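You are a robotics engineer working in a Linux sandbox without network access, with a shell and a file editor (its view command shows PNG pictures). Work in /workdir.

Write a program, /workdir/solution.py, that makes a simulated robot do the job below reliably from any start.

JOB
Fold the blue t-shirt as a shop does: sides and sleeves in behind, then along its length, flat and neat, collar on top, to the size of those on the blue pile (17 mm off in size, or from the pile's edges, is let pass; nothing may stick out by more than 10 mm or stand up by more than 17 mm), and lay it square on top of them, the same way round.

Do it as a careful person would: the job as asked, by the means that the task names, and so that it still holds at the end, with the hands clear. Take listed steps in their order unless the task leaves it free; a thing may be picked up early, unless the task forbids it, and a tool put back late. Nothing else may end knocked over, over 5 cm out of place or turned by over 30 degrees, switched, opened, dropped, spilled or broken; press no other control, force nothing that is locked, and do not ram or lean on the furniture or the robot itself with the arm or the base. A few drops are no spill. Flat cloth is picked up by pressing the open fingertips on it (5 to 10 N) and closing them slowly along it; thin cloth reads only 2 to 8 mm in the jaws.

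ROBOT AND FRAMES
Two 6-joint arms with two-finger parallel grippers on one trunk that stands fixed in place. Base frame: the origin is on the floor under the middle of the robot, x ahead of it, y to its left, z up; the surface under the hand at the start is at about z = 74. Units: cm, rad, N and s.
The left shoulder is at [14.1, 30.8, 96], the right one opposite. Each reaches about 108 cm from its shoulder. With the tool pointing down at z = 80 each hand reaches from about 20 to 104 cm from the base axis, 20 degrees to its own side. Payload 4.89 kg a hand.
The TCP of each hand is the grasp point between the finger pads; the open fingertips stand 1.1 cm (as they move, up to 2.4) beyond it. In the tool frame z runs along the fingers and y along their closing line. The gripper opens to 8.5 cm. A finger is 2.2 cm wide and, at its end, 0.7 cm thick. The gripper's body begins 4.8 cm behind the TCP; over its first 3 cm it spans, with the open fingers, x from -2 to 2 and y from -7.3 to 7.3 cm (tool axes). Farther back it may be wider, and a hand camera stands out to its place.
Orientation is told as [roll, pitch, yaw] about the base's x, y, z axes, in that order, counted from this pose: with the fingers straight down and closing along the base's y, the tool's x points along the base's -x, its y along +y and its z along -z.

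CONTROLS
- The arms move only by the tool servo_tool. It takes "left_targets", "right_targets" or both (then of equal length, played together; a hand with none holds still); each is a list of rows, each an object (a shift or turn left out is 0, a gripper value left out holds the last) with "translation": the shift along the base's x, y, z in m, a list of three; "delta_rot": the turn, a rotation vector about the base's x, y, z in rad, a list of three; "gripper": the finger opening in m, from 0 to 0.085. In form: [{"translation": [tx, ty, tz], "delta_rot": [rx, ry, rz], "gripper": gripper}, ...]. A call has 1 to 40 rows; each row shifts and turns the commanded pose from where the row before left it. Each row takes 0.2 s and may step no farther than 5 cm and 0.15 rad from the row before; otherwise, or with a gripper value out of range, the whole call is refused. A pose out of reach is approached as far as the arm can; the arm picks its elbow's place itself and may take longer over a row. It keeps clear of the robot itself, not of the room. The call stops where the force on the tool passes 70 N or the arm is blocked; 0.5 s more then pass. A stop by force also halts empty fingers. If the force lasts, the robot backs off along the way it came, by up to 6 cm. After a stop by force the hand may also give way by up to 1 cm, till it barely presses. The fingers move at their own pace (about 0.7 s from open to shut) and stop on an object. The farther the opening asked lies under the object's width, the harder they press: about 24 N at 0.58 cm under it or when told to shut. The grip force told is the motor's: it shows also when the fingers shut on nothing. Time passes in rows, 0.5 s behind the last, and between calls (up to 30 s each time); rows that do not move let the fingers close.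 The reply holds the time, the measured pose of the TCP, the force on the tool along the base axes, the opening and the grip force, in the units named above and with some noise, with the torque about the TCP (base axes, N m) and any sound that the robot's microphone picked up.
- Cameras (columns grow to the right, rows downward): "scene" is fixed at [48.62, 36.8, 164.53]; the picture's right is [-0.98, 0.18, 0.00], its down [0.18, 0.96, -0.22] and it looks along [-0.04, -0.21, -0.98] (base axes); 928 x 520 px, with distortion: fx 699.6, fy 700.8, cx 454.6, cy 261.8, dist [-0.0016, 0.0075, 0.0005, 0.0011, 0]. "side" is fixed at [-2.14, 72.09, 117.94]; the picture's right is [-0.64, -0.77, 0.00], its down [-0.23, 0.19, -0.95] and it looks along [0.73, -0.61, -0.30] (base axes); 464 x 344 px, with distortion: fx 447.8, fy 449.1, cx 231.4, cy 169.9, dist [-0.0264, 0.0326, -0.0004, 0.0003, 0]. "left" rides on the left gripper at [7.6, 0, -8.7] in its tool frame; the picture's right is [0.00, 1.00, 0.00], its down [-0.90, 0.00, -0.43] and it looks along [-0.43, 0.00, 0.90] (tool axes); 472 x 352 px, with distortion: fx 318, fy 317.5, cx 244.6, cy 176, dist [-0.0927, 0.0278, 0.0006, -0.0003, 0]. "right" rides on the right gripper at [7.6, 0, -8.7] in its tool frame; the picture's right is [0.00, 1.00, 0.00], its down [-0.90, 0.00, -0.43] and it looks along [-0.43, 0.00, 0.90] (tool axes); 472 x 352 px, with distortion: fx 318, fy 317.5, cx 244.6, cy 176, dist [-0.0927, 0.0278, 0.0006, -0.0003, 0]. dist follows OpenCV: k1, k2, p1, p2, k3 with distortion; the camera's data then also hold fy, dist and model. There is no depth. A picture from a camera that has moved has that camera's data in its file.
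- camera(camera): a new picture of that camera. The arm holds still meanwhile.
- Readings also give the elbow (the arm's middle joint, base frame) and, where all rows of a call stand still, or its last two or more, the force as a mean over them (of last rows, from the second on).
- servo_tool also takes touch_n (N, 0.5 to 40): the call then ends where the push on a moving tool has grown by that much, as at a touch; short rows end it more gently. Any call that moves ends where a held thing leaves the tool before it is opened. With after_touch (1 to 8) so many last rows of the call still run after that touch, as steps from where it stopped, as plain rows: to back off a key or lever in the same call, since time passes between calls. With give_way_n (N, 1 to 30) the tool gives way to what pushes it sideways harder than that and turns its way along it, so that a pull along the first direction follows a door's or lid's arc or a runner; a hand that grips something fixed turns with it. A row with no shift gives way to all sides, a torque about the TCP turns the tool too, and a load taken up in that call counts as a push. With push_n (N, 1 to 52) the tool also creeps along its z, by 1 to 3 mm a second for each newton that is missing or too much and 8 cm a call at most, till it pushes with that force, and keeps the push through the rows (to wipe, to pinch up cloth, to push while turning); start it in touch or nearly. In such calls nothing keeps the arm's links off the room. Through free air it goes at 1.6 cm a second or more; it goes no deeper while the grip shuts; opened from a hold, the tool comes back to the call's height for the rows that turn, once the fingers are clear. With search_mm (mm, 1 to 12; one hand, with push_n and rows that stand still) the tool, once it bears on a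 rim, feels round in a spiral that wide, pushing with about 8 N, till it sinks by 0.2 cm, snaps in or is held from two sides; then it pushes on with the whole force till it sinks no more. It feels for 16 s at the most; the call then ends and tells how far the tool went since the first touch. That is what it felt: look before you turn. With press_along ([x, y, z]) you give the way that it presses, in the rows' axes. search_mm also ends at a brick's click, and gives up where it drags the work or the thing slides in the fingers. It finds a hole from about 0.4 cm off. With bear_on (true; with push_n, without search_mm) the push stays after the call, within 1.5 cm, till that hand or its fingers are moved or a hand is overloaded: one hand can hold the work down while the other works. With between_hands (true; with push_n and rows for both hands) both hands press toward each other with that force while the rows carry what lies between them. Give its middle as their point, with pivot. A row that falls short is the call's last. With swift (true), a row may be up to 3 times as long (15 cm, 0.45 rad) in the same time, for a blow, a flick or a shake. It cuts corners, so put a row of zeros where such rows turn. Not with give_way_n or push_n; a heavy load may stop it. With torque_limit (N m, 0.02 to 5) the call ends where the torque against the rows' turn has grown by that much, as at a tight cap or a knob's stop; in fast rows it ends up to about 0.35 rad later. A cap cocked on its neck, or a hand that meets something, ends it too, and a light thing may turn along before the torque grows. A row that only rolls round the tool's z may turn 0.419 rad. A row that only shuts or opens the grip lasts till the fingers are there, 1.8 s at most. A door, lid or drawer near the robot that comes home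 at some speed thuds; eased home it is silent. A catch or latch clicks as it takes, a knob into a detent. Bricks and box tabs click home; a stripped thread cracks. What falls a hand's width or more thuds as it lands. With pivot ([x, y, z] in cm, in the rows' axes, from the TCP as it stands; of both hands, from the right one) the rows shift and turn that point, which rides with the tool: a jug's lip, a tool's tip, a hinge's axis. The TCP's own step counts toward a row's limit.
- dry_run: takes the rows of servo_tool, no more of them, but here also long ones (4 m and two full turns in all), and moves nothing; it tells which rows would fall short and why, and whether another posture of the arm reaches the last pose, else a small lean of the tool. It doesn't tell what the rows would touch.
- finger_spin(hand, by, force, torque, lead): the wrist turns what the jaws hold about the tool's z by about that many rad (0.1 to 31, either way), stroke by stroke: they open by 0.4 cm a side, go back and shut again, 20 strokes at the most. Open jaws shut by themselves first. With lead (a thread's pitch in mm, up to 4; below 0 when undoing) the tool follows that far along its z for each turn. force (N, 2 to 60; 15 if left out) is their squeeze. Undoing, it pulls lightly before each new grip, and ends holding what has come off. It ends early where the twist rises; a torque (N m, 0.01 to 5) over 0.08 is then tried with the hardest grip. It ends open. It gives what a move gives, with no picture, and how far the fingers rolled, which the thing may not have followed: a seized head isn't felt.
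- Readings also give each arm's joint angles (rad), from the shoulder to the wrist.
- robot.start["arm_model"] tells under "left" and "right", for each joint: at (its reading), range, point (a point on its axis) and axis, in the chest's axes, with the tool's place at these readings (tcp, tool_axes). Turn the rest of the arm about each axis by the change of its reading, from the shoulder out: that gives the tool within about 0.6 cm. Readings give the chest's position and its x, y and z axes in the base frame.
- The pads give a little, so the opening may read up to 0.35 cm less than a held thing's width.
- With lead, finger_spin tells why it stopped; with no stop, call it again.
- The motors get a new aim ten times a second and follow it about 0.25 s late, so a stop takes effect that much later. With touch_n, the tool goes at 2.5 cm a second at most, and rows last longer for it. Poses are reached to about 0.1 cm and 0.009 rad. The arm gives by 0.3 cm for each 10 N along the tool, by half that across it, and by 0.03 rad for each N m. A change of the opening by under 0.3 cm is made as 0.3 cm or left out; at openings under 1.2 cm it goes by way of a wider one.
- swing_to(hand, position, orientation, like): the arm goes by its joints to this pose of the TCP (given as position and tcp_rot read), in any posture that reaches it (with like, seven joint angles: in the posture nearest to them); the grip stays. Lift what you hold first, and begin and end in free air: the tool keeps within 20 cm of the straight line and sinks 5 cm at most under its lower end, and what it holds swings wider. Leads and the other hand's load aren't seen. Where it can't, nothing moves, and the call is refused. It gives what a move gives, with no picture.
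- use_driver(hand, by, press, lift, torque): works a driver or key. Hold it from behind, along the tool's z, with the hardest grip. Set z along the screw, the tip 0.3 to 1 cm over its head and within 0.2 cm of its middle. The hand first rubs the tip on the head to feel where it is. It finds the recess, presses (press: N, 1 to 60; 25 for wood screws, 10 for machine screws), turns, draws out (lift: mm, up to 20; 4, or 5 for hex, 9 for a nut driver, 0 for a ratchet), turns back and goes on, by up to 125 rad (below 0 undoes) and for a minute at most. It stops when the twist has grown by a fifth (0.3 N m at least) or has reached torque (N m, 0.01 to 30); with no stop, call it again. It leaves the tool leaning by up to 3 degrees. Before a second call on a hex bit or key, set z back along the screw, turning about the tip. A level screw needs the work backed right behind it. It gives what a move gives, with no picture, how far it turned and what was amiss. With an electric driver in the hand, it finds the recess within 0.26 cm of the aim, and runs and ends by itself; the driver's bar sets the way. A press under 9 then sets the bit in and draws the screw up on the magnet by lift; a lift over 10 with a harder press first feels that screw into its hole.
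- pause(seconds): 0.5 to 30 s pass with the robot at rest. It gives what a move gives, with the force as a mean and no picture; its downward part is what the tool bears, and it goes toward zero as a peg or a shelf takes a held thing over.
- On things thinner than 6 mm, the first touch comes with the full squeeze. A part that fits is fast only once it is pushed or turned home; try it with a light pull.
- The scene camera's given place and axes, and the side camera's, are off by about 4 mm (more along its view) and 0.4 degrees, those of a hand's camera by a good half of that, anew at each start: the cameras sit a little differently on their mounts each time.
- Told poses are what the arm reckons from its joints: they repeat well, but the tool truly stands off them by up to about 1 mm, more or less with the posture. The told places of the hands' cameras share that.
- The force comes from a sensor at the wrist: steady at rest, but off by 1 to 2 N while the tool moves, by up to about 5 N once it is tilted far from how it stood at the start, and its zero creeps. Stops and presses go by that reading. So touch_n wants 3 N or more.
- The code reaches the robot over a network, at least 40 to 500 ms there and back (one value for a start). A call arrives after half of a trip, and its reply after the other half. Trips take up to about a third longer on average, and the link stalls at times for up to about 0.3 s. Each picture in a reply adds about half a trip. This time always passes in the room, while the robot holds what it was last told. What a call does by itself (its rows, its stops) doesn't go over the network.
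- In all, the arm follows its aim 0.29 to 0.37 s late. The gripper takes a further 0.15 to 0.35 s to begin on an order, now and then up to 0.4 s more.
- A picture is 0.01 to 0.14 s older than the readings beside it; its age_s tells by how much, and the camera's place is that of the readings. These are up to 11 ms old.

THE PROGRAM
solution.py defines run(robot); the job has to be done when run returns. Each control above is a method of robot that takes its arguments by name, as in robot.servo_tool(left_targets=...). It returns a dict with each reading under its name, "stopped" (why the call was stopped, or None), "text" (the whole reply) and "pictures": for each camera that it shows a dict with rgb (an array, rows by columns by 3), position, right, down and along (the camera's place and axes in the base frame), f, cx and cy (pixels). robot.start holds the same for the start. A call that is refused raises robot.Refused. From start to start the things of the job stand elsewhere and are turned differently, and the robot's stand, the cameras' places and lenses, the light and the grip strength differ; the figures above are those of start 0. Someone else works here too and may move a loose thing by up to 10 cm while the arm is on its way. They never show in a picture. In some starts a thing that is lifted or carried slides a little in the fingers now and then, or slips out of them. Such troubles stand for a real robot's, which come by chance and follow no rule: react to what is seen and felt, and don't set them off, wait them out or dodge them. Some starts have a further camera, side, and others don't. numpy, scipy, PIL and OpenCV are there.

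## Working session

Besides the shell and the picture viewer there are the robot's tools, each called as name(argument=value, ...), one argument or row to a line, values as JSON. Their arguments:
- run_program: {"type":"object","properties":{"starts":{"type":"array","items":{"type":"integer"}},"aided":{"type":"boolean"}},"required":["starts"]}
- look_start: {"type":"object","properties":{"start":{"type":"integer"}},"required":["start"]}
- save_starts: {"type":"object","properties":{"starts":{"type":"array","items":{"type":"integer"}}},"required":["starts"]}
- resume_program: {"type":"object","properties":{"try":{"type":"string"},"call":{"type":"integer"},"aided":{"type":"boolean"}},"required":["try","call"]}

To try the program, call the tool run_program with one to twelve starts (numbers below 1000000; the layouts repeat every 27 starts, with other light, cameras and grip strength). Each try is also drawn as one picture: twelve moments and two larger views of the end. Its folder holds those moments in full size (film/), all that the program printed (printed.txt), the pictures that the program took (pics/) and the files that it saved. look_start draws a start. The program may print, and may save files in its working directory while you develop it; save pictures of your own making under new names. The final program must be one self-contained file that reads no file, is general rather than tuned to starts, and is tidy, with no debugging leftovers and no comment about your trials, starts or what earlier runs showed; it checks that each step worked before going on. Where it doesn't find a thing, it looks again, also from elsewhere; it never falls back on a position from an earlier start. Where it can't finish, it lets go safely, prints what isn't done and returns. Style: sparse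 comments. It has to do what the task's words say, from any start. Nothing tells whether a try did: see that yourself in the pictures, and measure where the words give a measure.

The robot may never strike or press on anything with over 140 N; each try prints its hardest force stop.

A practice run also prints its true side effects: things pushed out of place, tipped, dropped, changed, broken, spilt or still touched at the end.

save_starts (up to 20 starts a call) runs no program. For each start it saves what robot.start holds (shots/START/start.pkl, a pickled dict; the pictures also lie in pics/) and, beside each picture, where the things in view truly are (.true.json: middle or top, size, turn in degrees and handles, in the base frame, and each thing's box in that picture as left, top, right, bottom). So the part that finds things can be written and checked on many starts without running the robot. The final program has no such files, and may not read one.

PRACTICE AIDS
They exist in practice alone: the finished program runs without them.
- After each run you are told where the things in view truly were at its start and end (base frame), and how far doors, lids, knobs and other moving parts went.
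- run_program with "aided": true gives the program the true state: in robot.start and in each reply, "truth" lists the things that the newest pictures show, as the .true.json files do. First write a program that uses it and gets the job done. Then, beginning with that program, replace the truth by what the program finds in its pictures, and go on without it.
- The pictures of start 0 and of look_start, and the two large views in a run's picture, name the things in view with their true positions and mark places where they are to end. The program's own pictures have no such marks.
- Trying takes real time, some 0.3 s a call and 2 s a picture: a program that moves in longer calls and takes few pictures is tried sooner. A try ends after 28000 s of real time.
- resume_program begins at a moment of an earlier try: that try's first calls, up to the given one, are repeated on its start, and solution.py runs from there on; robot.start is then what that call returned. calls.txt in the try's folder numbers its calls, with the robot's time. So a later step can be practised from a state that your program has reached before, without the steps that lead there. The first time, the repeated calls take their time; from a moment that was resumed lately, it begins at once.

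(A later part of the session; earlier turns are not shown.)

View /workdir/tmp/s3.png

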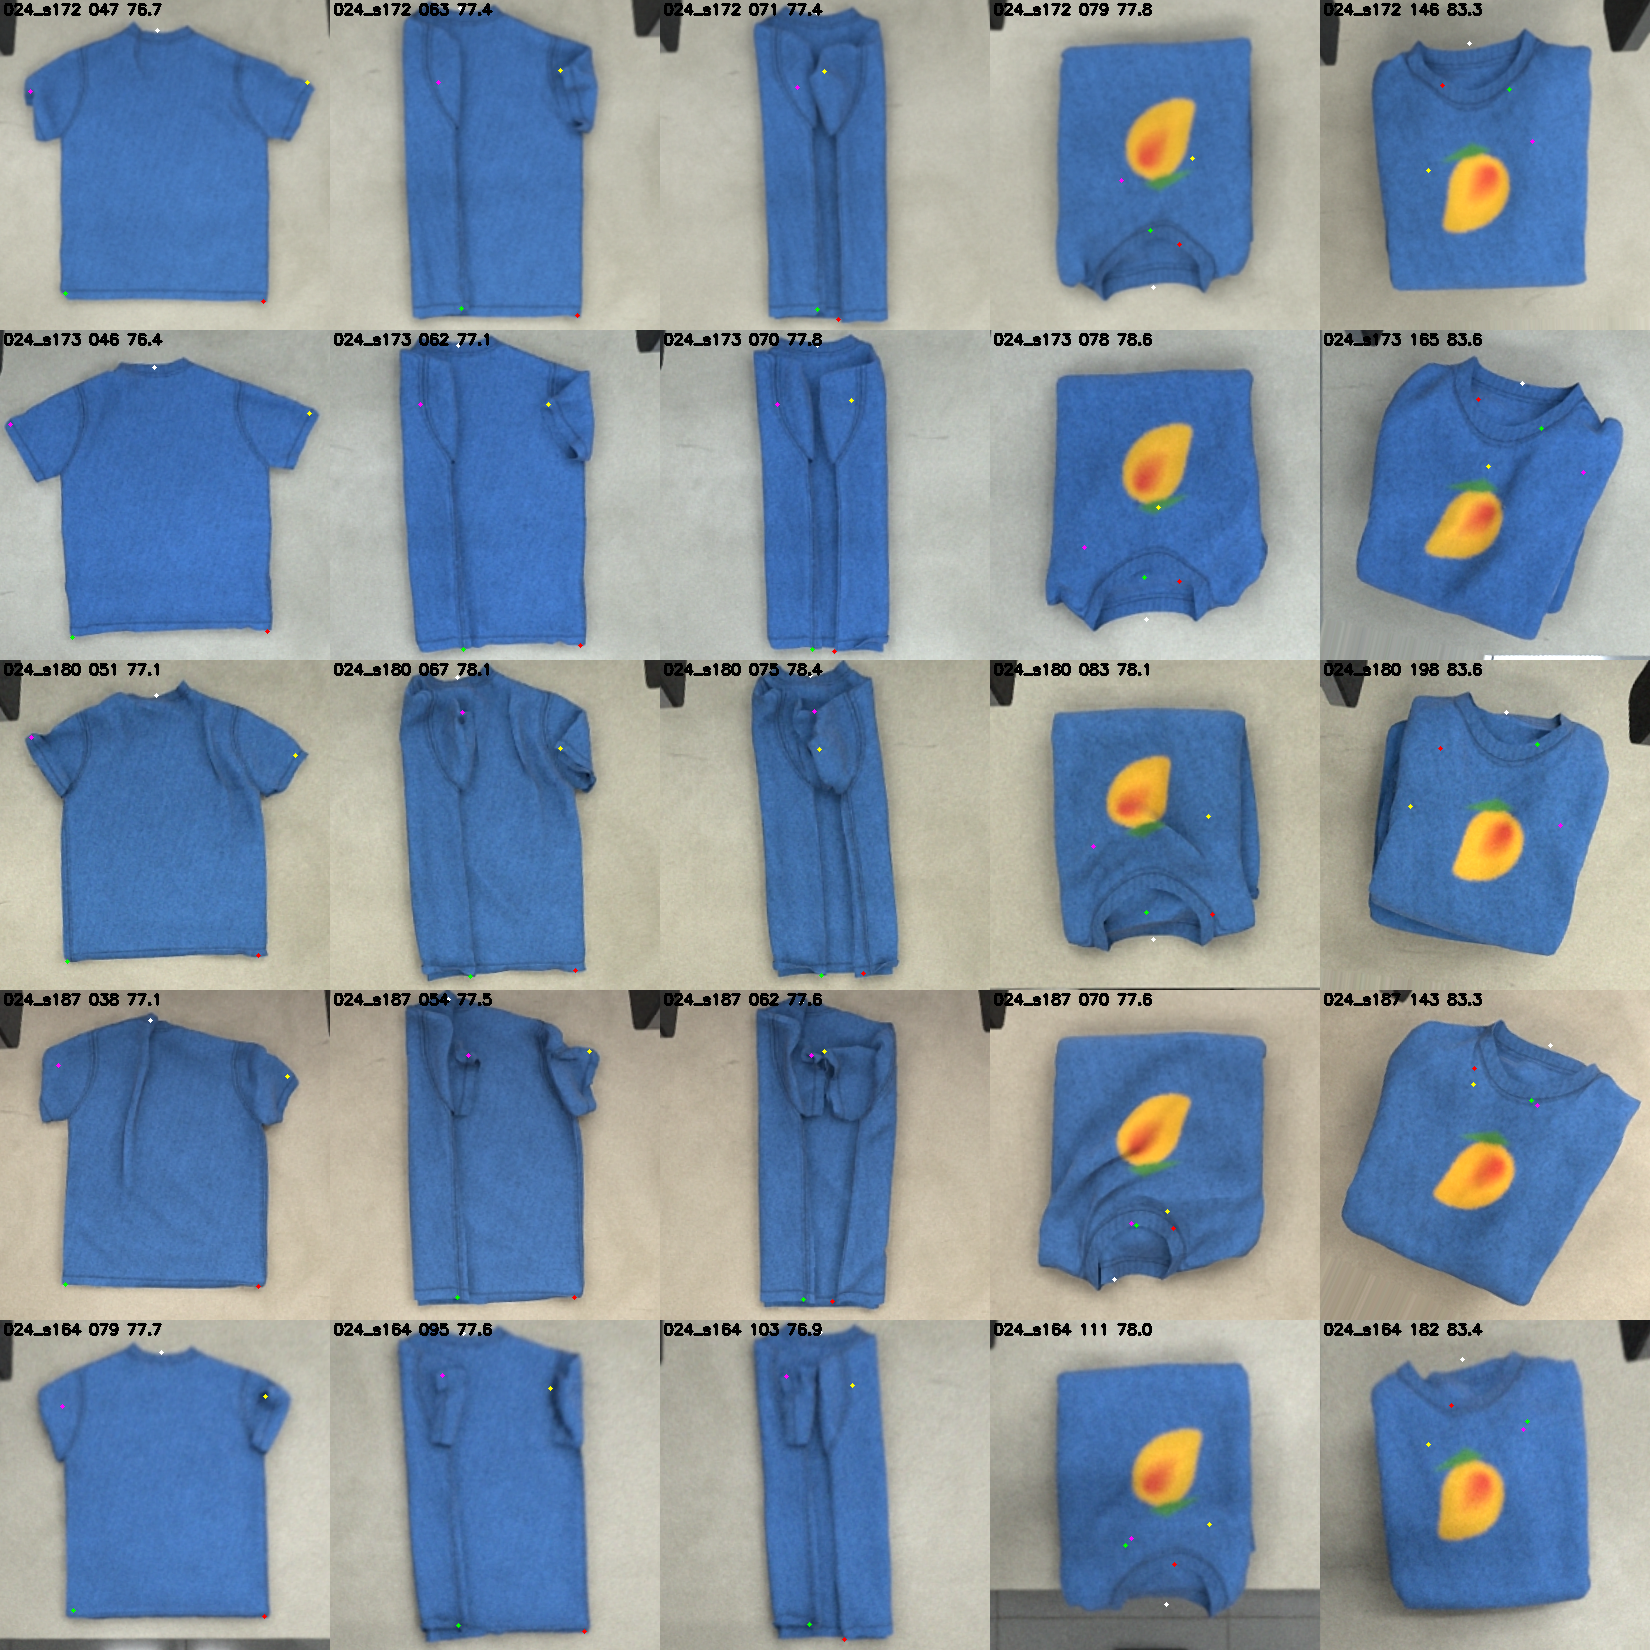

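View /workdir/tmp/s1.png

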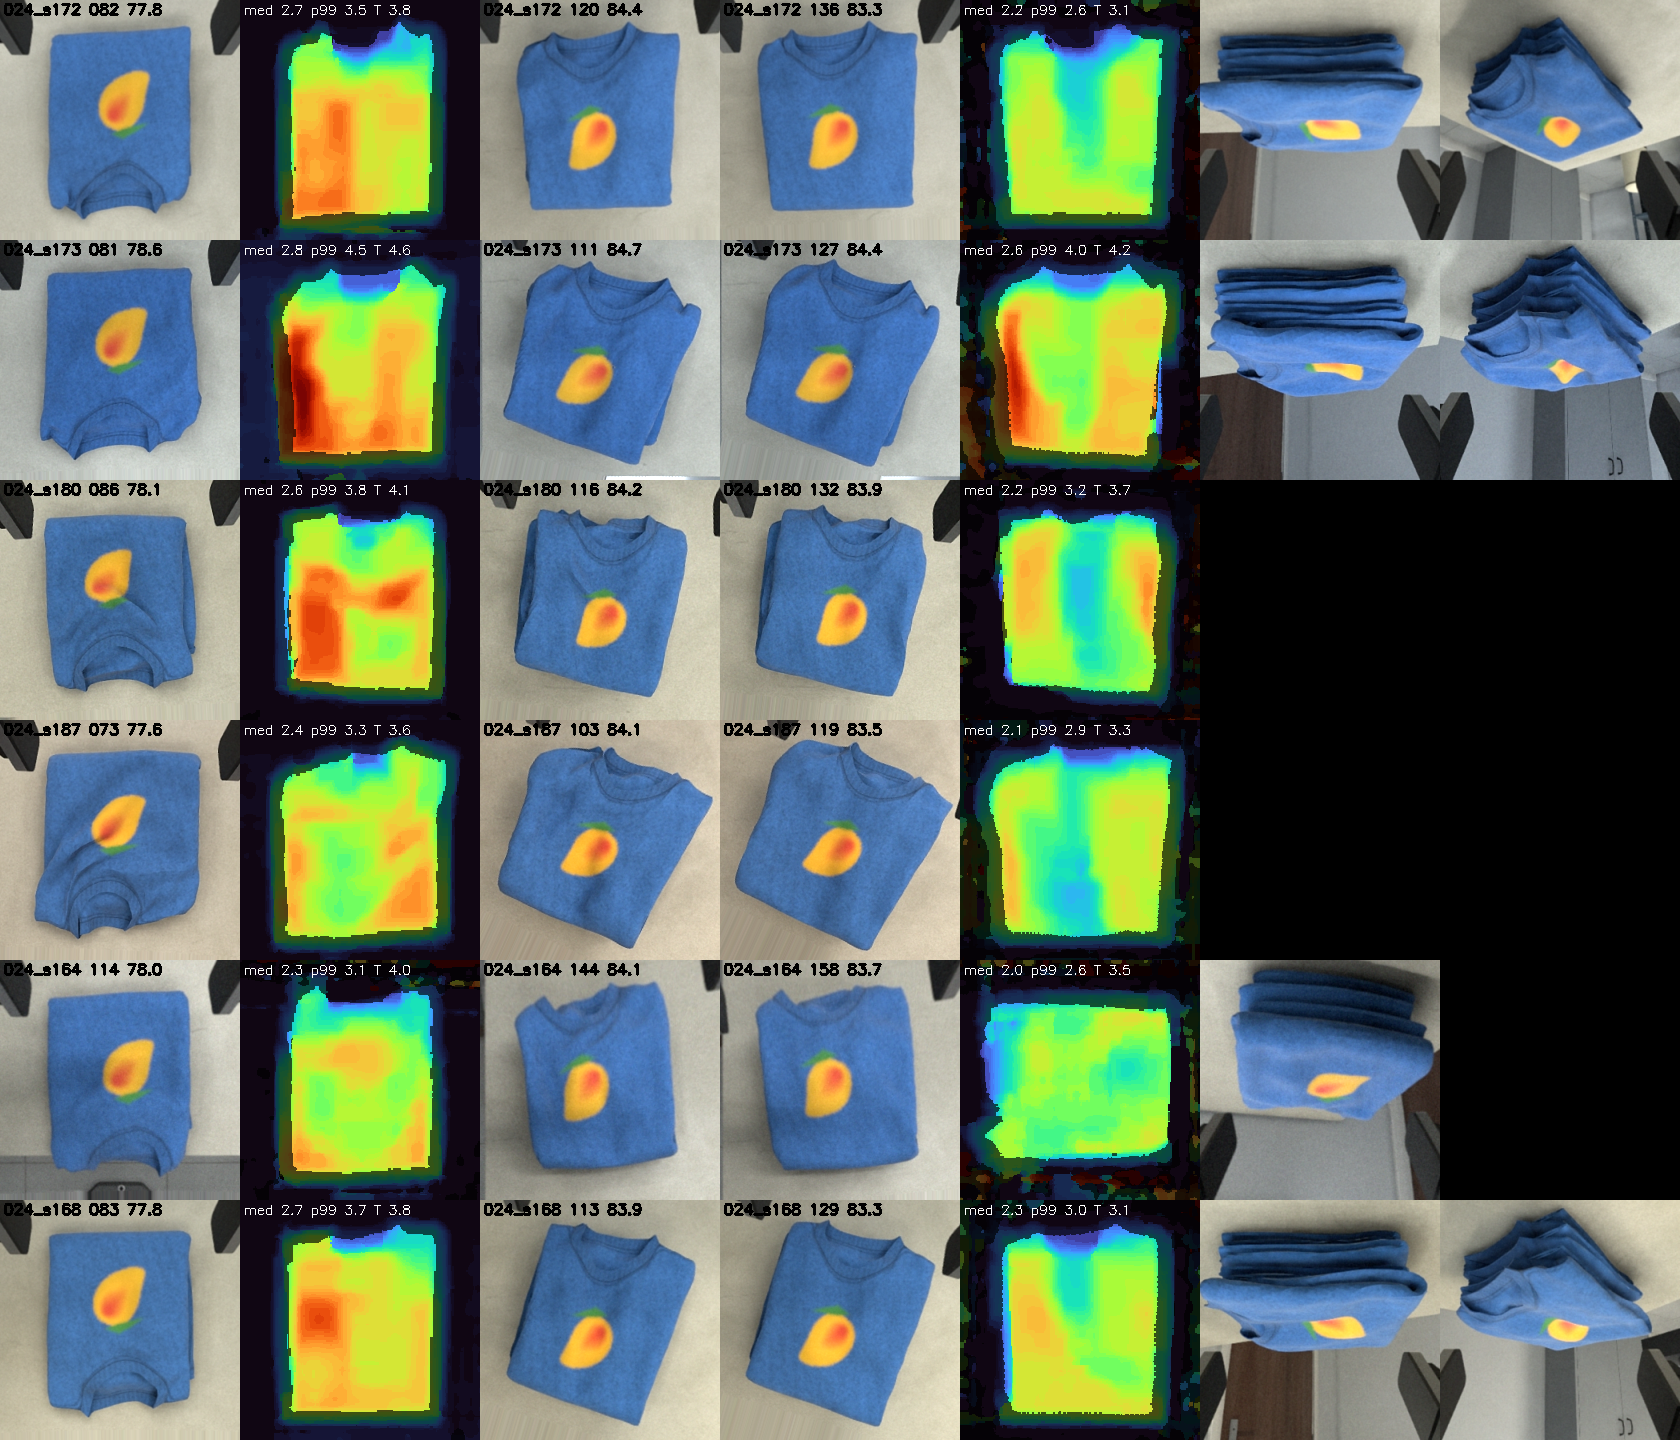

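```bash
cd /workdir; awk '/\] #2[8-9] |\] #3[0-9] |\] #4[0-9] |\] #5[0-9] |\] #6[0-9] /' runs/024_start165/log.txt | cut -c1-230; sed -n 28,70p runs/024_start165/calls.txt | tr '\n' ';'; cat src/dev.py src/v1.py
```

```text
[ 439] #28 pic left ([61.6, 1.0, 74.5], 76.5)
[ 444] #29 t=65.8 n=12  ('l', [36.0, 2.19, 82.31], 4.0, [0.3, 0.5, 0.6]) ('r', [48.95, -20.95, 82.34], 4.03, [0.5, -0.1, 0.2])
[ 445] #30 pic left ([61.6, 1.0, 74.5], 76.5)
[ 452] #31 t=68.2 n=4  ('l', [35.96, 2.19, 76.43], 4.0, [-0.5, -0.1, 4.9]) ('r', [48.99, -20.91, 76.48], 4.03, [-0.6, -0.3, 4.3])
[ 489] #32 t=72.0 n=7  ('l', [35.99, 2.15, 76.61], 0.16, [1.1, -0.2, 5.6]) ('r', [49.03, -20.87, 76.65], 0.19, [-0.5, -0.4, 6.4])
[ 521] #33 t=75.1 n=11  ('l', [51.96, 13.2, 117.85], 0.16, [0.2, -0.3, 0.2]) ('r', [51.87, -13.21, 117.73], 0.19, [0.3, 0.0, -0.3])
[ 541] #34 t=77.6 n=7 {'touch_n': 3.5} ('l', [51.97, 15.56, 117.85], 0.16, [0.6, -2.2, 0.2]) ('r', [51.92, -15.55, 117.76], 0.19, [0.0, 2.1, -0.2])
[ 618] #35 t=85.2 n=33  ('l', [36.04, 15.17, 76.94], 0.16, [1.6, -1.7, 0.2]) ('r', [36.01, -15.24, 77.05], 0.16, [0.6, -0.1, 0.2])
[ 674] #36 t=89.6 n=14  ('l', [31.95, 15.18, 83.0], 2.94, [-0.1, -0.7, 0.0]) ('r', [31.95, -15.14, 82.96], 2.94, [0.4, 0.5, -0.2])
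[ 761] #37 t=93.5 n=14  ('l', [54.55, 4.35, 127.8], 8.51, [-0.7, -0.6, 0.1]) ('r', [42.16, -48.05, 112.0], 8.51, [0.4, -0.1, -0.2])
[ 764] #38 pic left ([41.7, 5.7, 75.5], 79.6)
[ 769] #39 t=97.7 n=13  ('l', [45.23, 20.97, 82.33], 4.03, [0.5, 0.5, 0.9]) ('r', [52.28, -6.23, 82.28], 4.03, [0.3, -0.3, 0.6])
[ 770] #40 pic left ([41.7, 5.7, 75.5], 79.6)
[ 781] #41 t=99.9 n=4  ('l', [45.38, 20.99, 76.54], 4.03, [-0.5, 0.6, 5.0]) ('r', [52.5, -6.24, 76.52], 4.03, [0.0, -0.5, 4.2])
[ 897] #42 t=108.9 n=7  ('l', [45.34, 21.01, 76.7], 0.29, [-0.5, -0.4, 5.7]) ('r', [52.51, -6.25, 76.7], 0.29, [-0.7, 1.3, 7.7])
[ 930] #43 t=111.7 n=9  ('l', [50.02, 14.06, 116.69], 0.29, [0.3, -0.1, -0.3]) ('r', [49.96, -14.12, 116.68], 0.29, [0.3, 0.2, -0.6])
[ 977] #44 t=117.4 n=29 {'touch_n': 3.5} ('l', [50.0, 21.61, 116.69], 0.29, [-0.2, -2.6, -0.2]) ('r', [49.95, -21.58, 116.68], 0.29, [0.1, 2.8, -0.3]) stopped in row 25 (left hand): the force on the tool changed by as much as was 
[1031] #45 t=122.8 n=22  ('l', [76.06, 21.18, 77.11], 0.29, [-1.0, -1.7, 0.4]) ('r', [76.05, -21.22, 77.05], 0.29, [-0.4, 3.0, 0.4])
[1056] #46 t=124.9 n=3  ('l', [76.07, 21.27, 77.11], 3.49, [-1.1, 0.5, 0.0]) ('r', [76.01, -21.19, 77.12], 3.49, [-0.7, 1.5, 1.6])
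[1067] #47 t=126.2 n=2  ('l', [79.03, 21.15, 83.05], 3.49, [0.1, -0.1, 0.2]) ('r', [79.0, -21.22, 82.91], 3.49, [-0.2, 1.0, -0.4])
[1072] #48 t=130.0 n=13  ('l', [54.4, 4.28, 127.76], 8.51, [-0.3, 0.2, -0.4]) ('r', [42.05, -47.91, 112.06], 8.51, [-0.3, 0.1, 0.1])
[1073] #49 pic left ([66.3, -4.2, 74.8], 77.5)
[1078] #50 t=133.9 n=11  ('l', [50.1, 6.82, 82.27], 3.97, [0.4, 0.2, 0.0]) ('r', [61.52, -18.51, 82.3], 4.03, [0.2, -0.4, 0.5])
[1080] #51 pic left ([66.3, -4.2, 74.8], 77.5)
[1091] #52 t=136.0 n=4  ('l', [49.99, 6.88, 76.47], 3.97, [-0.1, -0.3, 3.3]) ('r', [61.55, -18.47, 76.54], 4.03, [0.1, -0.6, 5.1])
[1169] #53 t=140.3 n=7  ('l', [50.02, 6.88, 76.61], 0.0, [0.6, -0.1, 5.1]) ('r', [61.59, -18.43, 76.68], 0.32, [0.4, 0.3, 7.0])
[1203] #54 t=142.4 n=6  ('l', [49.98, 6.91, 82.43], 4.0, [0.2, -0.1, -0.1]) ('r', [61.49, -18.46, 82.37], 4.0, [0.1, 0.0, 0.2])
[1208] #55 t=145.6 n=11  ('l', [59.24, 7.01, 128.48], 8.51, [0.0, -0.4, 0.1]) ('r', [41.96, -48.73, 112.04], 8.51, [-0.2, -0.1, -0.1])
[1209] #56 pic left ([65.6, -4.5, 74.8], 77.5)
[1214] #57 t=150.2 n=15  ('l', [75.57, 16.89, 82.16], 4.0, [0.0, -0.4, -0.1]) ('r', [50.59, 8.03, 82.22], 3.97, [0.3, -0.2, 0.5])
[1217] #58 pic left ([65.6, -4.5, 74.8], 77.5)
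[1236] #59 t=153.1 n=3  ('l', [75.48, 16.89, 76.46], 4.0, [0.1, -0.3, 3.2]) ('r', [50.55, 8.19, 76.51], 4.0, [-0.3, -0.1, 4.7])
[1287] #60 t=157.5 n=7  ('l', [75.51, 16.83, 76.61], 0.32, [0.2, 0.2, 4.4]) ('r', [50.61, 8.2, 76.67], 0.35, [-1.1, -0.4, 6.7])
[1328] #61 t=161.2 n=13  ('l', [51.97, 13.17, 117.8], 0.29, [0.5, 0.1, 0.0]) ('r', [51.91, -13.21, 117.73], 0.35, [0.4, -0.1, -0.3])
[1348] #62 t=163.7 n=7 {'touch_n': 3.5} ('l', [51.89, 15.27, 117.86], 0.29, [0.4, -4.0, -0.3]) ('r', [51.95, -15.32, 117.67], 0.35, [0.1, 3.4, 0.0]) stopped in row 7 (left hand): the force on the tool changed by as much as was ask
[1421] #63 t=171.3 n=33  ('l', [36.07, 14.9, 76.96], 0.29, [1.5, -3.4, 0.2]) ('r', [35.99, -14.96, 76.99], 0.32, [0.4, 0.9, 0.0])
[1456] #64 t=176.4 n=14  ('l', [32.06, 14.95, 82.93], 3.01, [0.7, 0.1, -0.2]) ('r', [32.0, -14.92, 83.16], 3.04, [0.2, 0.0, -0.4])
[1461] #65 t=180.4 n=15  ('l', [54.47, 4.42, 127.86], 8.51, [-1.0, 0.4, 0.0]) ('r', [42.02, -47.98, 111.99], 8.48, [0.1, -0.1, 0.2])
[1463] #66 pic left ([54.5, 1.8, 75.0], 79.4)
[1468] #67 t=184.7 n=14  ('l', [50.71, 14.44, 81.03], 8.51, [0.8, 0.1, 0.1]) ('r', [49.62, -12.96, 81.08], 8.48, [-0.1, -0.1, 0.4])
[1469] #68 pic left ([54.5, 1.8, 75.0], 79.4)
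[1476] #69 t=186.7 n=3  ('l', [50.85, 14.39, 75.3], 8.51, [0.4, 0.1, 4.5]) ('r', [49.79, -13.11, 75.34], 8.51, [-0.4, -0.4, 4.9])
28 62.1 s camera;29 65.8 s servo_tool;30 66.2 s camera;31 68.2 s servo_tool;32 72.0 s servo_tool;33 75.1 s servo_tool;34 77.6 s servo_tool;35 85.2 s servo_tool;36 89.6 s servo_tool;37 93.5 s servo_tool;38 93.8 s camera;39 97.7 s servo_tool;40 98.0 s camera;41 99.9 s servo_tool;42 108.9 s servo_tool;43 111.7 s servo_tool;44 117.4 s servo_tool;45 122.8 s servo_tool;46 124.9 s servo_tool;47 126.2 s servo_tool;48 130.0 s servo_tool;49 130.3 s camera;50 133.9 s servo_tool;51 134.1 s camera;52 136.0 s servo_tool;53 140.3 s servo_tool;54 142.4 s servo_tool;55 145.6 s servo_tool;56 145.9 s camera;57 150.2 s servo_tool;58 150.4 s camera;59 153.1 s servo_tool;60 157.5 s servo_tool;61 161.2 s servo_tool;62 163.7 s servo_tool;63 171.3 s servo_tool;64 176.4 s servo_tool;65 180.4 s servo_tool;66 180.7 s camera;67 184.7 s servo_tool;68 185.0 s camera;69 186.7 s servo_tool;70 189.2 s servo_tool;

import time, pickle, json, traceback
_T0 = time.time()
CAP = 3300
DEV_SLACK = 2.0
class TimeUp(BaseException): pass
def log(*a):
    with open("log.txt", "a") as f:
        print("[%4.0f]" % (time.time() - _T0), *[np.round(np.asarray(x, float), 2).tolist() if isinstance(x, (np.ndarray, float, np.floating)) else x for x in a], file=f)
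_servo = Rig.servo
def _logged(self, rows, **o):
    _servo(self, rows, **o)
    r = self.last
    if time.time() - _T0 > CAP: raise TimeUp()
    self.calls = getattr(self, "calls", 0) + 1
    extra = [l for l in r["text"].split("\n") if l and not l.startswith(("left_", "right_", "chest", "time", "left joints", "right joints"))]
    log("#%d t=%.1f n=%d" % (self.calls, r["time"], len(next(iter(rows.values())))), o or "", *[(h[0], r[h + "_position"], r[h + "_opening"], r[h + "_contact_force"]) for h in rows], *extra)
Rig.servo = _logged
def _picture(self, camera):
    r = self.robot.camera(camera=camera)
    self.calls = getattr(self, "calls", 0) + 1
    t = [x for x in r.get("truth") or [] if x["name"] == "blue t-shirt"]
    log("#%d pic" % self.calls, camera, *[(x["centre"], x["top_z"]) for x in t])
    pic = r["pictures"][camera]
    if type(self.robot).__name__ != "Mock":
        pickle.dump(dict(pic=pic, pose=self.pose(camera) if camera in HANDS else None, truth=r.get("truth"), camera=camera, tag=getattr(self, "tag", None), by=[f.name for f in traceback.extract_stack()][-7:-1]), open("p%03d.pkl" % self.calls, "wb"))
    return pic
Rig.picture = _picture
_ARM = {'left': {'point': [[6.0, 42.0, 0.0], [8.95, 28.52, 0.0], [8.95, 28.52, 0.0], [3.4, 40.71, 42.41], [40.27, 48.77, 31.8], [42.98, 36.36, 31.8], [52.76, 38.49, 21.81]], 'axis': [[0.0, 0.0, -1.0], [-0.2134, 0.977, 0.0], [0.0, 0.0, 0.0], [-0.2134, 0.977, 0.0], [0.2134, -0.977, 0.0], [0.977, 0.2134, 0.0008], [-0.0009, 0.0005, 1.0]], 'tcp': [52.77, 38.49, 7.6]}, 'right': {'point': [[6.0, -42.0, 0.0], [3.12, -28.5, 0.0], [3.12, -28.5, 0.0], [14.6, -39.45, 41.55], [51.75, -31.52, 31.87], [49.1, -19.1, 31.87], [58.86, -17.02, 21.85]], 'axis': [[0.0, 0.0, 1.0], [-0.2087, 0.978, 0.0], [0.0, 0.0, 0.0], [-0.2087, 0.978, 0.0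], [0.2087, -0.978, 0.0], [-0.978, -0.2087, 0.0019], [-0.0019, -0.0004, -1.0]], 'tcp': [58.83, -17.02, 7.64]}}
_init = Rig.__init__
def _init2(self, robot):
    robot.start.setdefault("arm_model", _ARM)
    robot.start.setdefault("chest position", [0, 0, 96])
    _init(self, robot)
Rig.__init__ = _init2
def side_view(f, target, offsets=((-8, -30, 12),)):
    rig = f.rig
    for off in offsets:
        eye = np.asarray(target) + off
        for hand in HANDS:
            d = unit((np.asarray(target) - eye)[:2])
            for a in (0, .5, -.5, 1, -1, 1.57, -1.57, np.pi):
                along = unit(target - eye); right = unit(cross(along, UP)); down = cross(along, right)
                right, down = right * np.cos(a) + down * np.sin(a), down * np.cos(a) - right * np.sin(a)
                R = Rot.from_matrix(np.column_stack([right, down, along]) @ CAMERA_AXES.T).as_matrix()
                pose = eye - R @ CAMERA_AT, R
                if R[2, 2] < -0.6 and pose[0][2] > 87 and all(rig.balls(hand, (pose[0] + k * UP, R)) is not None for k in (0, 3)) and rig.spares_other(hand, [pose]):
                    other = HANDS[hand == "left"]
                    rig.travel({hand: pose, other: rig.park(hand, [pose])})
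                    rig.picture(hand)
                    return

def relief_views(f, middle, z, ahead=AHEAD, height=31):
    rig = f.rig
    views = {hand: f.viewpoint(hand, middle, z - TABLE + height, ahead) for hand in HANDS}
    hand = min(HANDS, key=lambda h: views[h][0] - 0.1 * SIDE[h] * (middle[1] + 12))
    other = HANDS[hand == "left"]
    p, R = views[hand][1]
    rig.travel({hand: (p, R), other: rig.home(other, middle[1])}, grip=OPEN)
    for a, b in ((0, 0), (-3, 5), (2, 6), (2, -6), (-3, -5)):
        q = p + at(a * ahead + b * perp(ahead), 0)
        if rig.balls(hand, (q, R)) is not None:
            rig.move({hand: [(q, R)] * 2}); rig.picture(hand)

def with_relief(name, where, tag=None):
    old = getattr(Folder, name)
    def new(f, *a, **k):
        r = old(f, *a, **k)
        f.rig.tag = tag or name; relief_views(f, *where(f, r)); f.rig.tag = None
        log("relief", name)
        return r
    setattr(Folder, name, new)
def all_reliefs():
    with_relief("fold_sides", lambda f, r: (r[1].place(0, 9), 76))
    with_relief("line_up", lambda f, r: (r[1].middle, 76.5, r[1].along))

def side_views(f):
    f.rig.tag = "side"
    pile = f.pile
    for u, v in ((-30, -4), (-22, 24), (-4, -28)):
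        side_view(f, at(pile.middle, pile.top), offsets=[at(u * pile.across + v * pile.along, z) for z in (13, 17, 22)])
    f.rig.tag = None

_run = run
_bump = Folder.bump
def _bump2(f, box):
    f.rig.tag = "check" if box.top > TABLE + 1 else "line_up"
    r = _bump(f, box); f.rig.tag = None
    return r
Folder.bump = _bump2
_stack = Folder.stack
def _stack2(f, patch, box):
    _stack(f, patch, box)
    log("DONE")
    side_views(f)
Folder.stack = _stack2
def run(robot):
    try:
        _run(robot)
    except TimeUp:
        print("time up")
    print("real", round(time.time() - _T0))
```

```bash
cd /workdir; cat src/b_sight.py; sed -n 268,297p src/c_job.py
```

```text
def project(pic, points):
    d = np.asarray(points, float) - pic["position"]
    depth = d @ np.asarray(pic["along"])
    x, y = (d @ np.asarray(pic[axis]) / np.maximum(depth, 1e-3) for axis in ("right", "down"))
    k1, k2, p1, p2, k3 = pic.get("dist", np.zeros(5))
    r2 = np.minimum(x * x + y * y, 1.5)
    radial = 1 + r2 * (k1 + r2 * (k2 + r2 * k3))
    u = pic["f"] * (x * radial + 2 * p1 * x * y + p2 * (r2 + 2 * x * x)) + pic["cx"]
    v = pic.get("fy", pic["f"]) * (y * radial + p1 * (r2 + 2 * y * y) + 2 * p2 * x * y) + pic["cy"]
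    return np.where((depth > 1)[..., None], np.stack([u, v], -1), -1e4)


def camera_pose(eye, target, ahead=AHEAD):
    """The tool's pose that sets its camera at eye, looking at target, with ahead toward the fingers."""
    along = unit(target - eye)
    right = unit(cross(at(ahead, 0), along))
    R = Rot.from_matrix(np.column_stack([right, cross(along, right), along]) @ CAMERA_AXES.T).as_matrix()
    return eye - R @ CAMERA_AT, R


def finger_blocks(pose, opening):
    p, R = pose
    y, z = opening / 2 - 0.15, tip_length(opening) + 0.15
    spans = (((-1.25, 1.25), (y, y + 1.2), (z - 4.3, z)), ((-1.2, 1.2), (y, y + 2.1), (z - 5.9, z - 2.2)),
             ((-1.7, 1.7), (y, y + 3.5), (z - 6.3, z - 4.1)))
    return [p + np.array(list(itertools.product(*span))) * [1, side, 1] @ R.T for span in spans for side in (-1, 1)]


def unhidden(pic, blocks):
    """The pixels of a picture that none of the blocks (corners of convex bodies) covers."""
    free = np.full(pic["rgb"].shape[:2], 255, np.uint8)
    for corners in blocks:
        pixels = project(pic, corners)
        if abs(pixels).max() < 9000:
            cv2.fillConvexPoly(free, cv2.convexHull(pixels.astype(np.int32)), 0)
    return free


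class Plan:
    """A picture redrawn as seen from straight above, on a level plane; rows run along x, columns along y."""

    def __init__(self, pic, free, middle, z, plain=None, half=45.0, cell=0.2):
        self.eye, self.z, self.cell = np.asarray(pic["position"], float), z, cell
        self.origin = np.asarray(middle[:2], float) - half
        n = int(2 * half / cell)
        self.xy = self.origin + cell * np.stack(np.mgrid[:n, :n], -1)
        u, v = project(pic, np.dstack([self.xy, np.full((n, n), z)])).astype(np.float32).transpose(2, 0, 1)
        self.rgb = cv2.remap(pic["rgb"], u, v, cv2.INTER_LINEAR, borderMode=cv2.BORDER_REPLICATE)
        self.seen = cv2.remap(free, u, v, cv2.INTER_LINEAR) > 250
        r, g, b = cv2.GaussianBlur(self.rgb.astype(np.float32), (0, 0), 0.7).transpose(2, 0, 1) + 6
        self.grey = (r + g + b) / 3
        blueness = (b - r) / (b + r)
        if plain is None or half > 20:
            plain = np.median(blueness[self.seen & (self.grey >= np.percentile(self.grey[self.seen], 65))])
        self.plain = plain
        blueness -= plain
        self.motif = self.seen & (blueness < -0.22) & (self.grey > 50)
        blue = ndi.binary_opening(self.seen & (blueness > 0.27), iterations=2)
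        around_motif = ndi.binary_dilation(self.motif, iterations=round(0.9 / cell))
        self.cloth = ndi.binary_fill_holes(blue | around_motif & ndi.binary_closing(blue, iterations=round(5 / cell)))

    def patches(self, least=90.0):
        labels, n = ndi.label(self.cloth)
        areas = np.bincount(labels.ravel()) * self.cell ** 2
        return [Patch(self, labels == i) for i in range(1, n + 1) if areas[i] > least]

    def sample(self, field, xy):
        index = (np.asarray(xy, float) - self.origin) / self.cell
        return ndi.map_coordinates(field.astype(np.float32), np.moveaxis(index, -1, 0), order=1, mode="nearest")

    def near_edge(self):
        """(certainty, x) of the table's edge on the robot's side: a step from dark floor to light top."""
        grey = np.log(self.grey)
        usable = self.seen & ~ndi.binary_dilation(self.cloth, iterations=round(3 / self.cell))
        usable = usable[4:] & usable[:-4]
        step = np.where(usable, np.clip(grey[4:] - grey[:-4], -0.3, 0.3), 0).sum(1)
        step = ndi.uniform_filter1d(step / np.maximum(usable.sum(1), 40 / self.cell), 3)
        x = self.xy[2:-2, 0, 0]
        row = np.where((x > 17.5) & (x < 70), step, 0).argmax()
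        return step[row], x[row]


class Patch:
    """One patch of cloth in a plan."""

    def __init__(self, plan, mask):
        self.plan, self.mask = plan, mask
        self.area = mask.sum() * plan.cell ** 2
        self.middle = plan.xy[mask].mean(0)
        line = max(cv2.findContours(mask.astype(np.uint8), cv2.RETR_EXTERNAL, cv2.CHAIN_APPROX_NONE)[0], key=len)
        self.outline = (plan.origin + plan.cell * line[:, 0, ::-1]).astype(np.float32)
        rim = ndi.binary_dilation(mask, iterations=3)
        self.whole = plan.seen[rim].all() and not (rim[[0, -1]].any() or rim[:, [0, -1]].any())
        motif = plan.motif & mask
        self.motif = plan.xy[motif].mean(0) if motif.sum() * plan.cell ** 2 > 8 else None
        self.squareness = self.area / np.prod(cv2.minAreaRect(self.outline)[1])

    def tips(self):
        return cv2.approxPolyDP(cv2.convexHull(self.outline), 0.4, True)[:, 0].astype(float)

    def ends(self):
        d = norm(self.outline[:, None] - self.outline[None])
        return self.outline[list(np.unravel_index(d.argmax(), d.shape))].astype(float)

    def inward(self, tip, reach=4.0):
        inside = self.plan.xy[self.mask]
        return unit(inside[norm(inside - tip) < reach].mean(0) - tip)

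    def extent(self, box, axis, sign, places):
        """How far the patch goes from the box's middle along +-u (axis 0) or +-v (1), at places on the other axis."""
        q = box.local(self.outline)
        near = abs(q[:, 1 - axis] - np.asarray(places, float)[..., None]) < 0.25
        return np.where(near, sign * q[:, axis], -50).max(-1) + self.plan.cell / 2

    def squared(self, box, rows):
        """The box moved and turned to lie midway between the patch's sides at these rows."""
        for _ in range(2):
            left, right = self.extent(box, 0, 1, rows), self.extent(box, 0, -1, rows)
            slope, shift = np.polyfit(rows, (left - right) / 2, 1)
            box = Box(box.place(shift, 0), box.along + slope * box.across, np.median(left + right))
        return box

    def box(self, toward):
        """The rectangle of a folded shirt whose collar lies about toward that way."""
        middle, size, angle = cv2.minAreaRect(self.outline)
        turns = max(range(4), key=lambda k: heading(np.radians(angle + 90 * k)) @ toward)
        rows = np.linspace(-0.36, 0.3, 20) * size[turns % 2]
        box = self.squared(Box(middle, heading(np.radians(angle + 90 * turns))), rows)
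        columns = np.linspace(-0.4, 0.4, 40) * box.width
        low, high = np.median(self.extent(box, 1, -1, columns)), self.extent(box, 1, 1, columns).max()
        return Box(box.place(0, (high - low) / 2), box.along, box.width, high + low)

    def hems(self):
        """(fit, box) of the patch's ends as wide as a hem, the squarest first; the box's middle is the hem's middle."""
        u, v = np.meshgrid(np.arange(-22, 22, 0.5), np.arange(-4, 19, 0.5))
        found = []
        for a, b in itertools.permutations(self.tips(), 2):
            box = Box((a + b) / 2, perp(b - a), norm(b - a))
            if 22 < box.width < 34 and box.local(self.middle)[1] > 7 and box.local(self.outline)[:, 1].min() > -6:
                cloth = self.plan.sample(self.mask, box.place(u[..., None], v[..., None])) > 0.5
                model = (v > 0) & (abs(u) < box.width / 2 + 0.05 * v)
                found.append(((cloth & model).sum() / (cloth | model).sum(), box))
        found.sort(key=lambda option: -option[0])
        return [(fit, a) for i, (fit, a) in enumerate(found) if all(a.along @ b.along < 0.8 for _, b in found[:i])]

    def corner(self, box, side):
        """The patch's corner at that end of the hem."""
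        q = box.local(self.outline)
        return self.outline[np.where(q[:, 1] < 8, side * q[:, 0] - q[:, 1], -99).argmax()].astype(float)

    def spread(self, hem):
        """The box of a spread shirt, with its middle on the hem and its whole length."""
        box = self.squared(hem, np.linspace(2, 21, 20))
        low = np.median(self.extent(box, 1, -1, np.linspace(-11, 11, 23)))
        return Box(box.place(0, -low), box.along, box.width, box.local(self.outline)[:, 1].max() + low)


def crossing(first, second):
    """Where the sight lines to the motif in two patches meet."""
    eyes = [patch.plan.eye for patch in (first, second)]
    rays = [at(patch.motif, patch.plan.z) - eye for patch, eye in zip((first, second), eyes)]
    share = np.linalg.lstsq(np.column_stack([rays[0], -rays[1]]), eyes[1] - eyes[0], rcond=None)[0]
    return eyes[0] + share[0] * rays[0]


def relief(views, box, cell=0.25):
    """(u, v, z) of points of the cloth on box, found where its grain agrees in all views (picture, free pixels)."""
    u, v = np.meshgrid(*(np.arange(-half, half, cell) for half in (box.width / 2, box.length / 2 - 1)))
    xy = box.place(u[..., None], v[..., None])
    grains = []
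    for pic, free in views:
        grey = np.log(pic["rgb"].astype(np.float32).sum(2) + 10)
        grain = cv2.GaussianBlur(grey, (0, 0), 0.8) - cv2.GaussianBlur(grey, (0, 0), 3.5)
        grains.append(grain * (free > 0) / np.sqrt(cv2.GaussianBlur(grain ** 2, (0, 0), 2.5) + 1e-5))
    levels, scores = box.top + np.arange(0, 6.5, 0.1), []
    for z in levels:
        points = np.dstack([xy, np.full(u.shape, z)])
        seen = np.array([cv2.remap(grain, project(pic, points).astype(np.float32), None, cv2.INTER_LINEAR)
                         for (pic, _), grain in zip(views, grains)])
        joint, single = (cv2.GaussianBlur(x, (0, 0), 0.6 / cell) for x in (seen.sum(0) ** 2, (seen ** 2).sum(0)))
        scores.append((joint - single) / ((len(views) - 1) * single + 1e-3))
    score = np.max(scores, 0)
    sure = ndi.binary_erosion(score >= 0.7 * np.median(score), iterations=2, border_value=1)
    return u[sure], v[sure], ndi.median_filter(levels[np.argmax(scores, 0)], 5)[sure]
            near, drop = self.spot[0], max(z - self.pile.top - 4, 0)
            end = np.clip(x + 0.8 * drop * np.sign(near + 21 - x), near, max(x, near + 36)) if drop else x
            rig.move({h: [rig.reaching(h, p + [end - x, 0, -drop], R)] for h, (p, R) in poses.items()})
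            self.let_go(poses)

    def carry(self, ways, speed, **options):
        """Moves hands that hold cloth and checks that they still do."""
        arrived = self.rig.move(ways, speed, **options)
        if not all(map(self.rig.holds, ways)) or not (arrived or "touch_n" in options):
            self.set_down()
            raise Trouble("the shirt slipped from the fingers or the arm was stopped")

    def release(self, ways, opening=3.0):
        """Opens the fingers and goes on through the last three poses of each way."""
        self.rig.move({h: [self.rig.pose(h)] * 3 + way[-3:] for h, way in ways.items()}, speed=1.5, grip=opening)

    def fold(self, ways, patch, opening, speed):
        """Makes a fold; tells whether the cloth was there to be pinched."""
        if not self.grasp(ways, opening, patch):
            return False
        self.carry({h: way[2:-3] for h, way in ways.items()}, speed)
        self.release(ways)
        return True

    def slide(self, box, path, turn=0.0, thick=3.0):
        """Presses on cloth with open fingers and slides it, turning it by turn, with its middle along path."""
        rig = self.rig
        shares = np.cumsum(norm(np.diff([box.middle, *path], axis=0)) + 0.1)
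        shares /= shares[-1]
        best = np.inf, None, None
```

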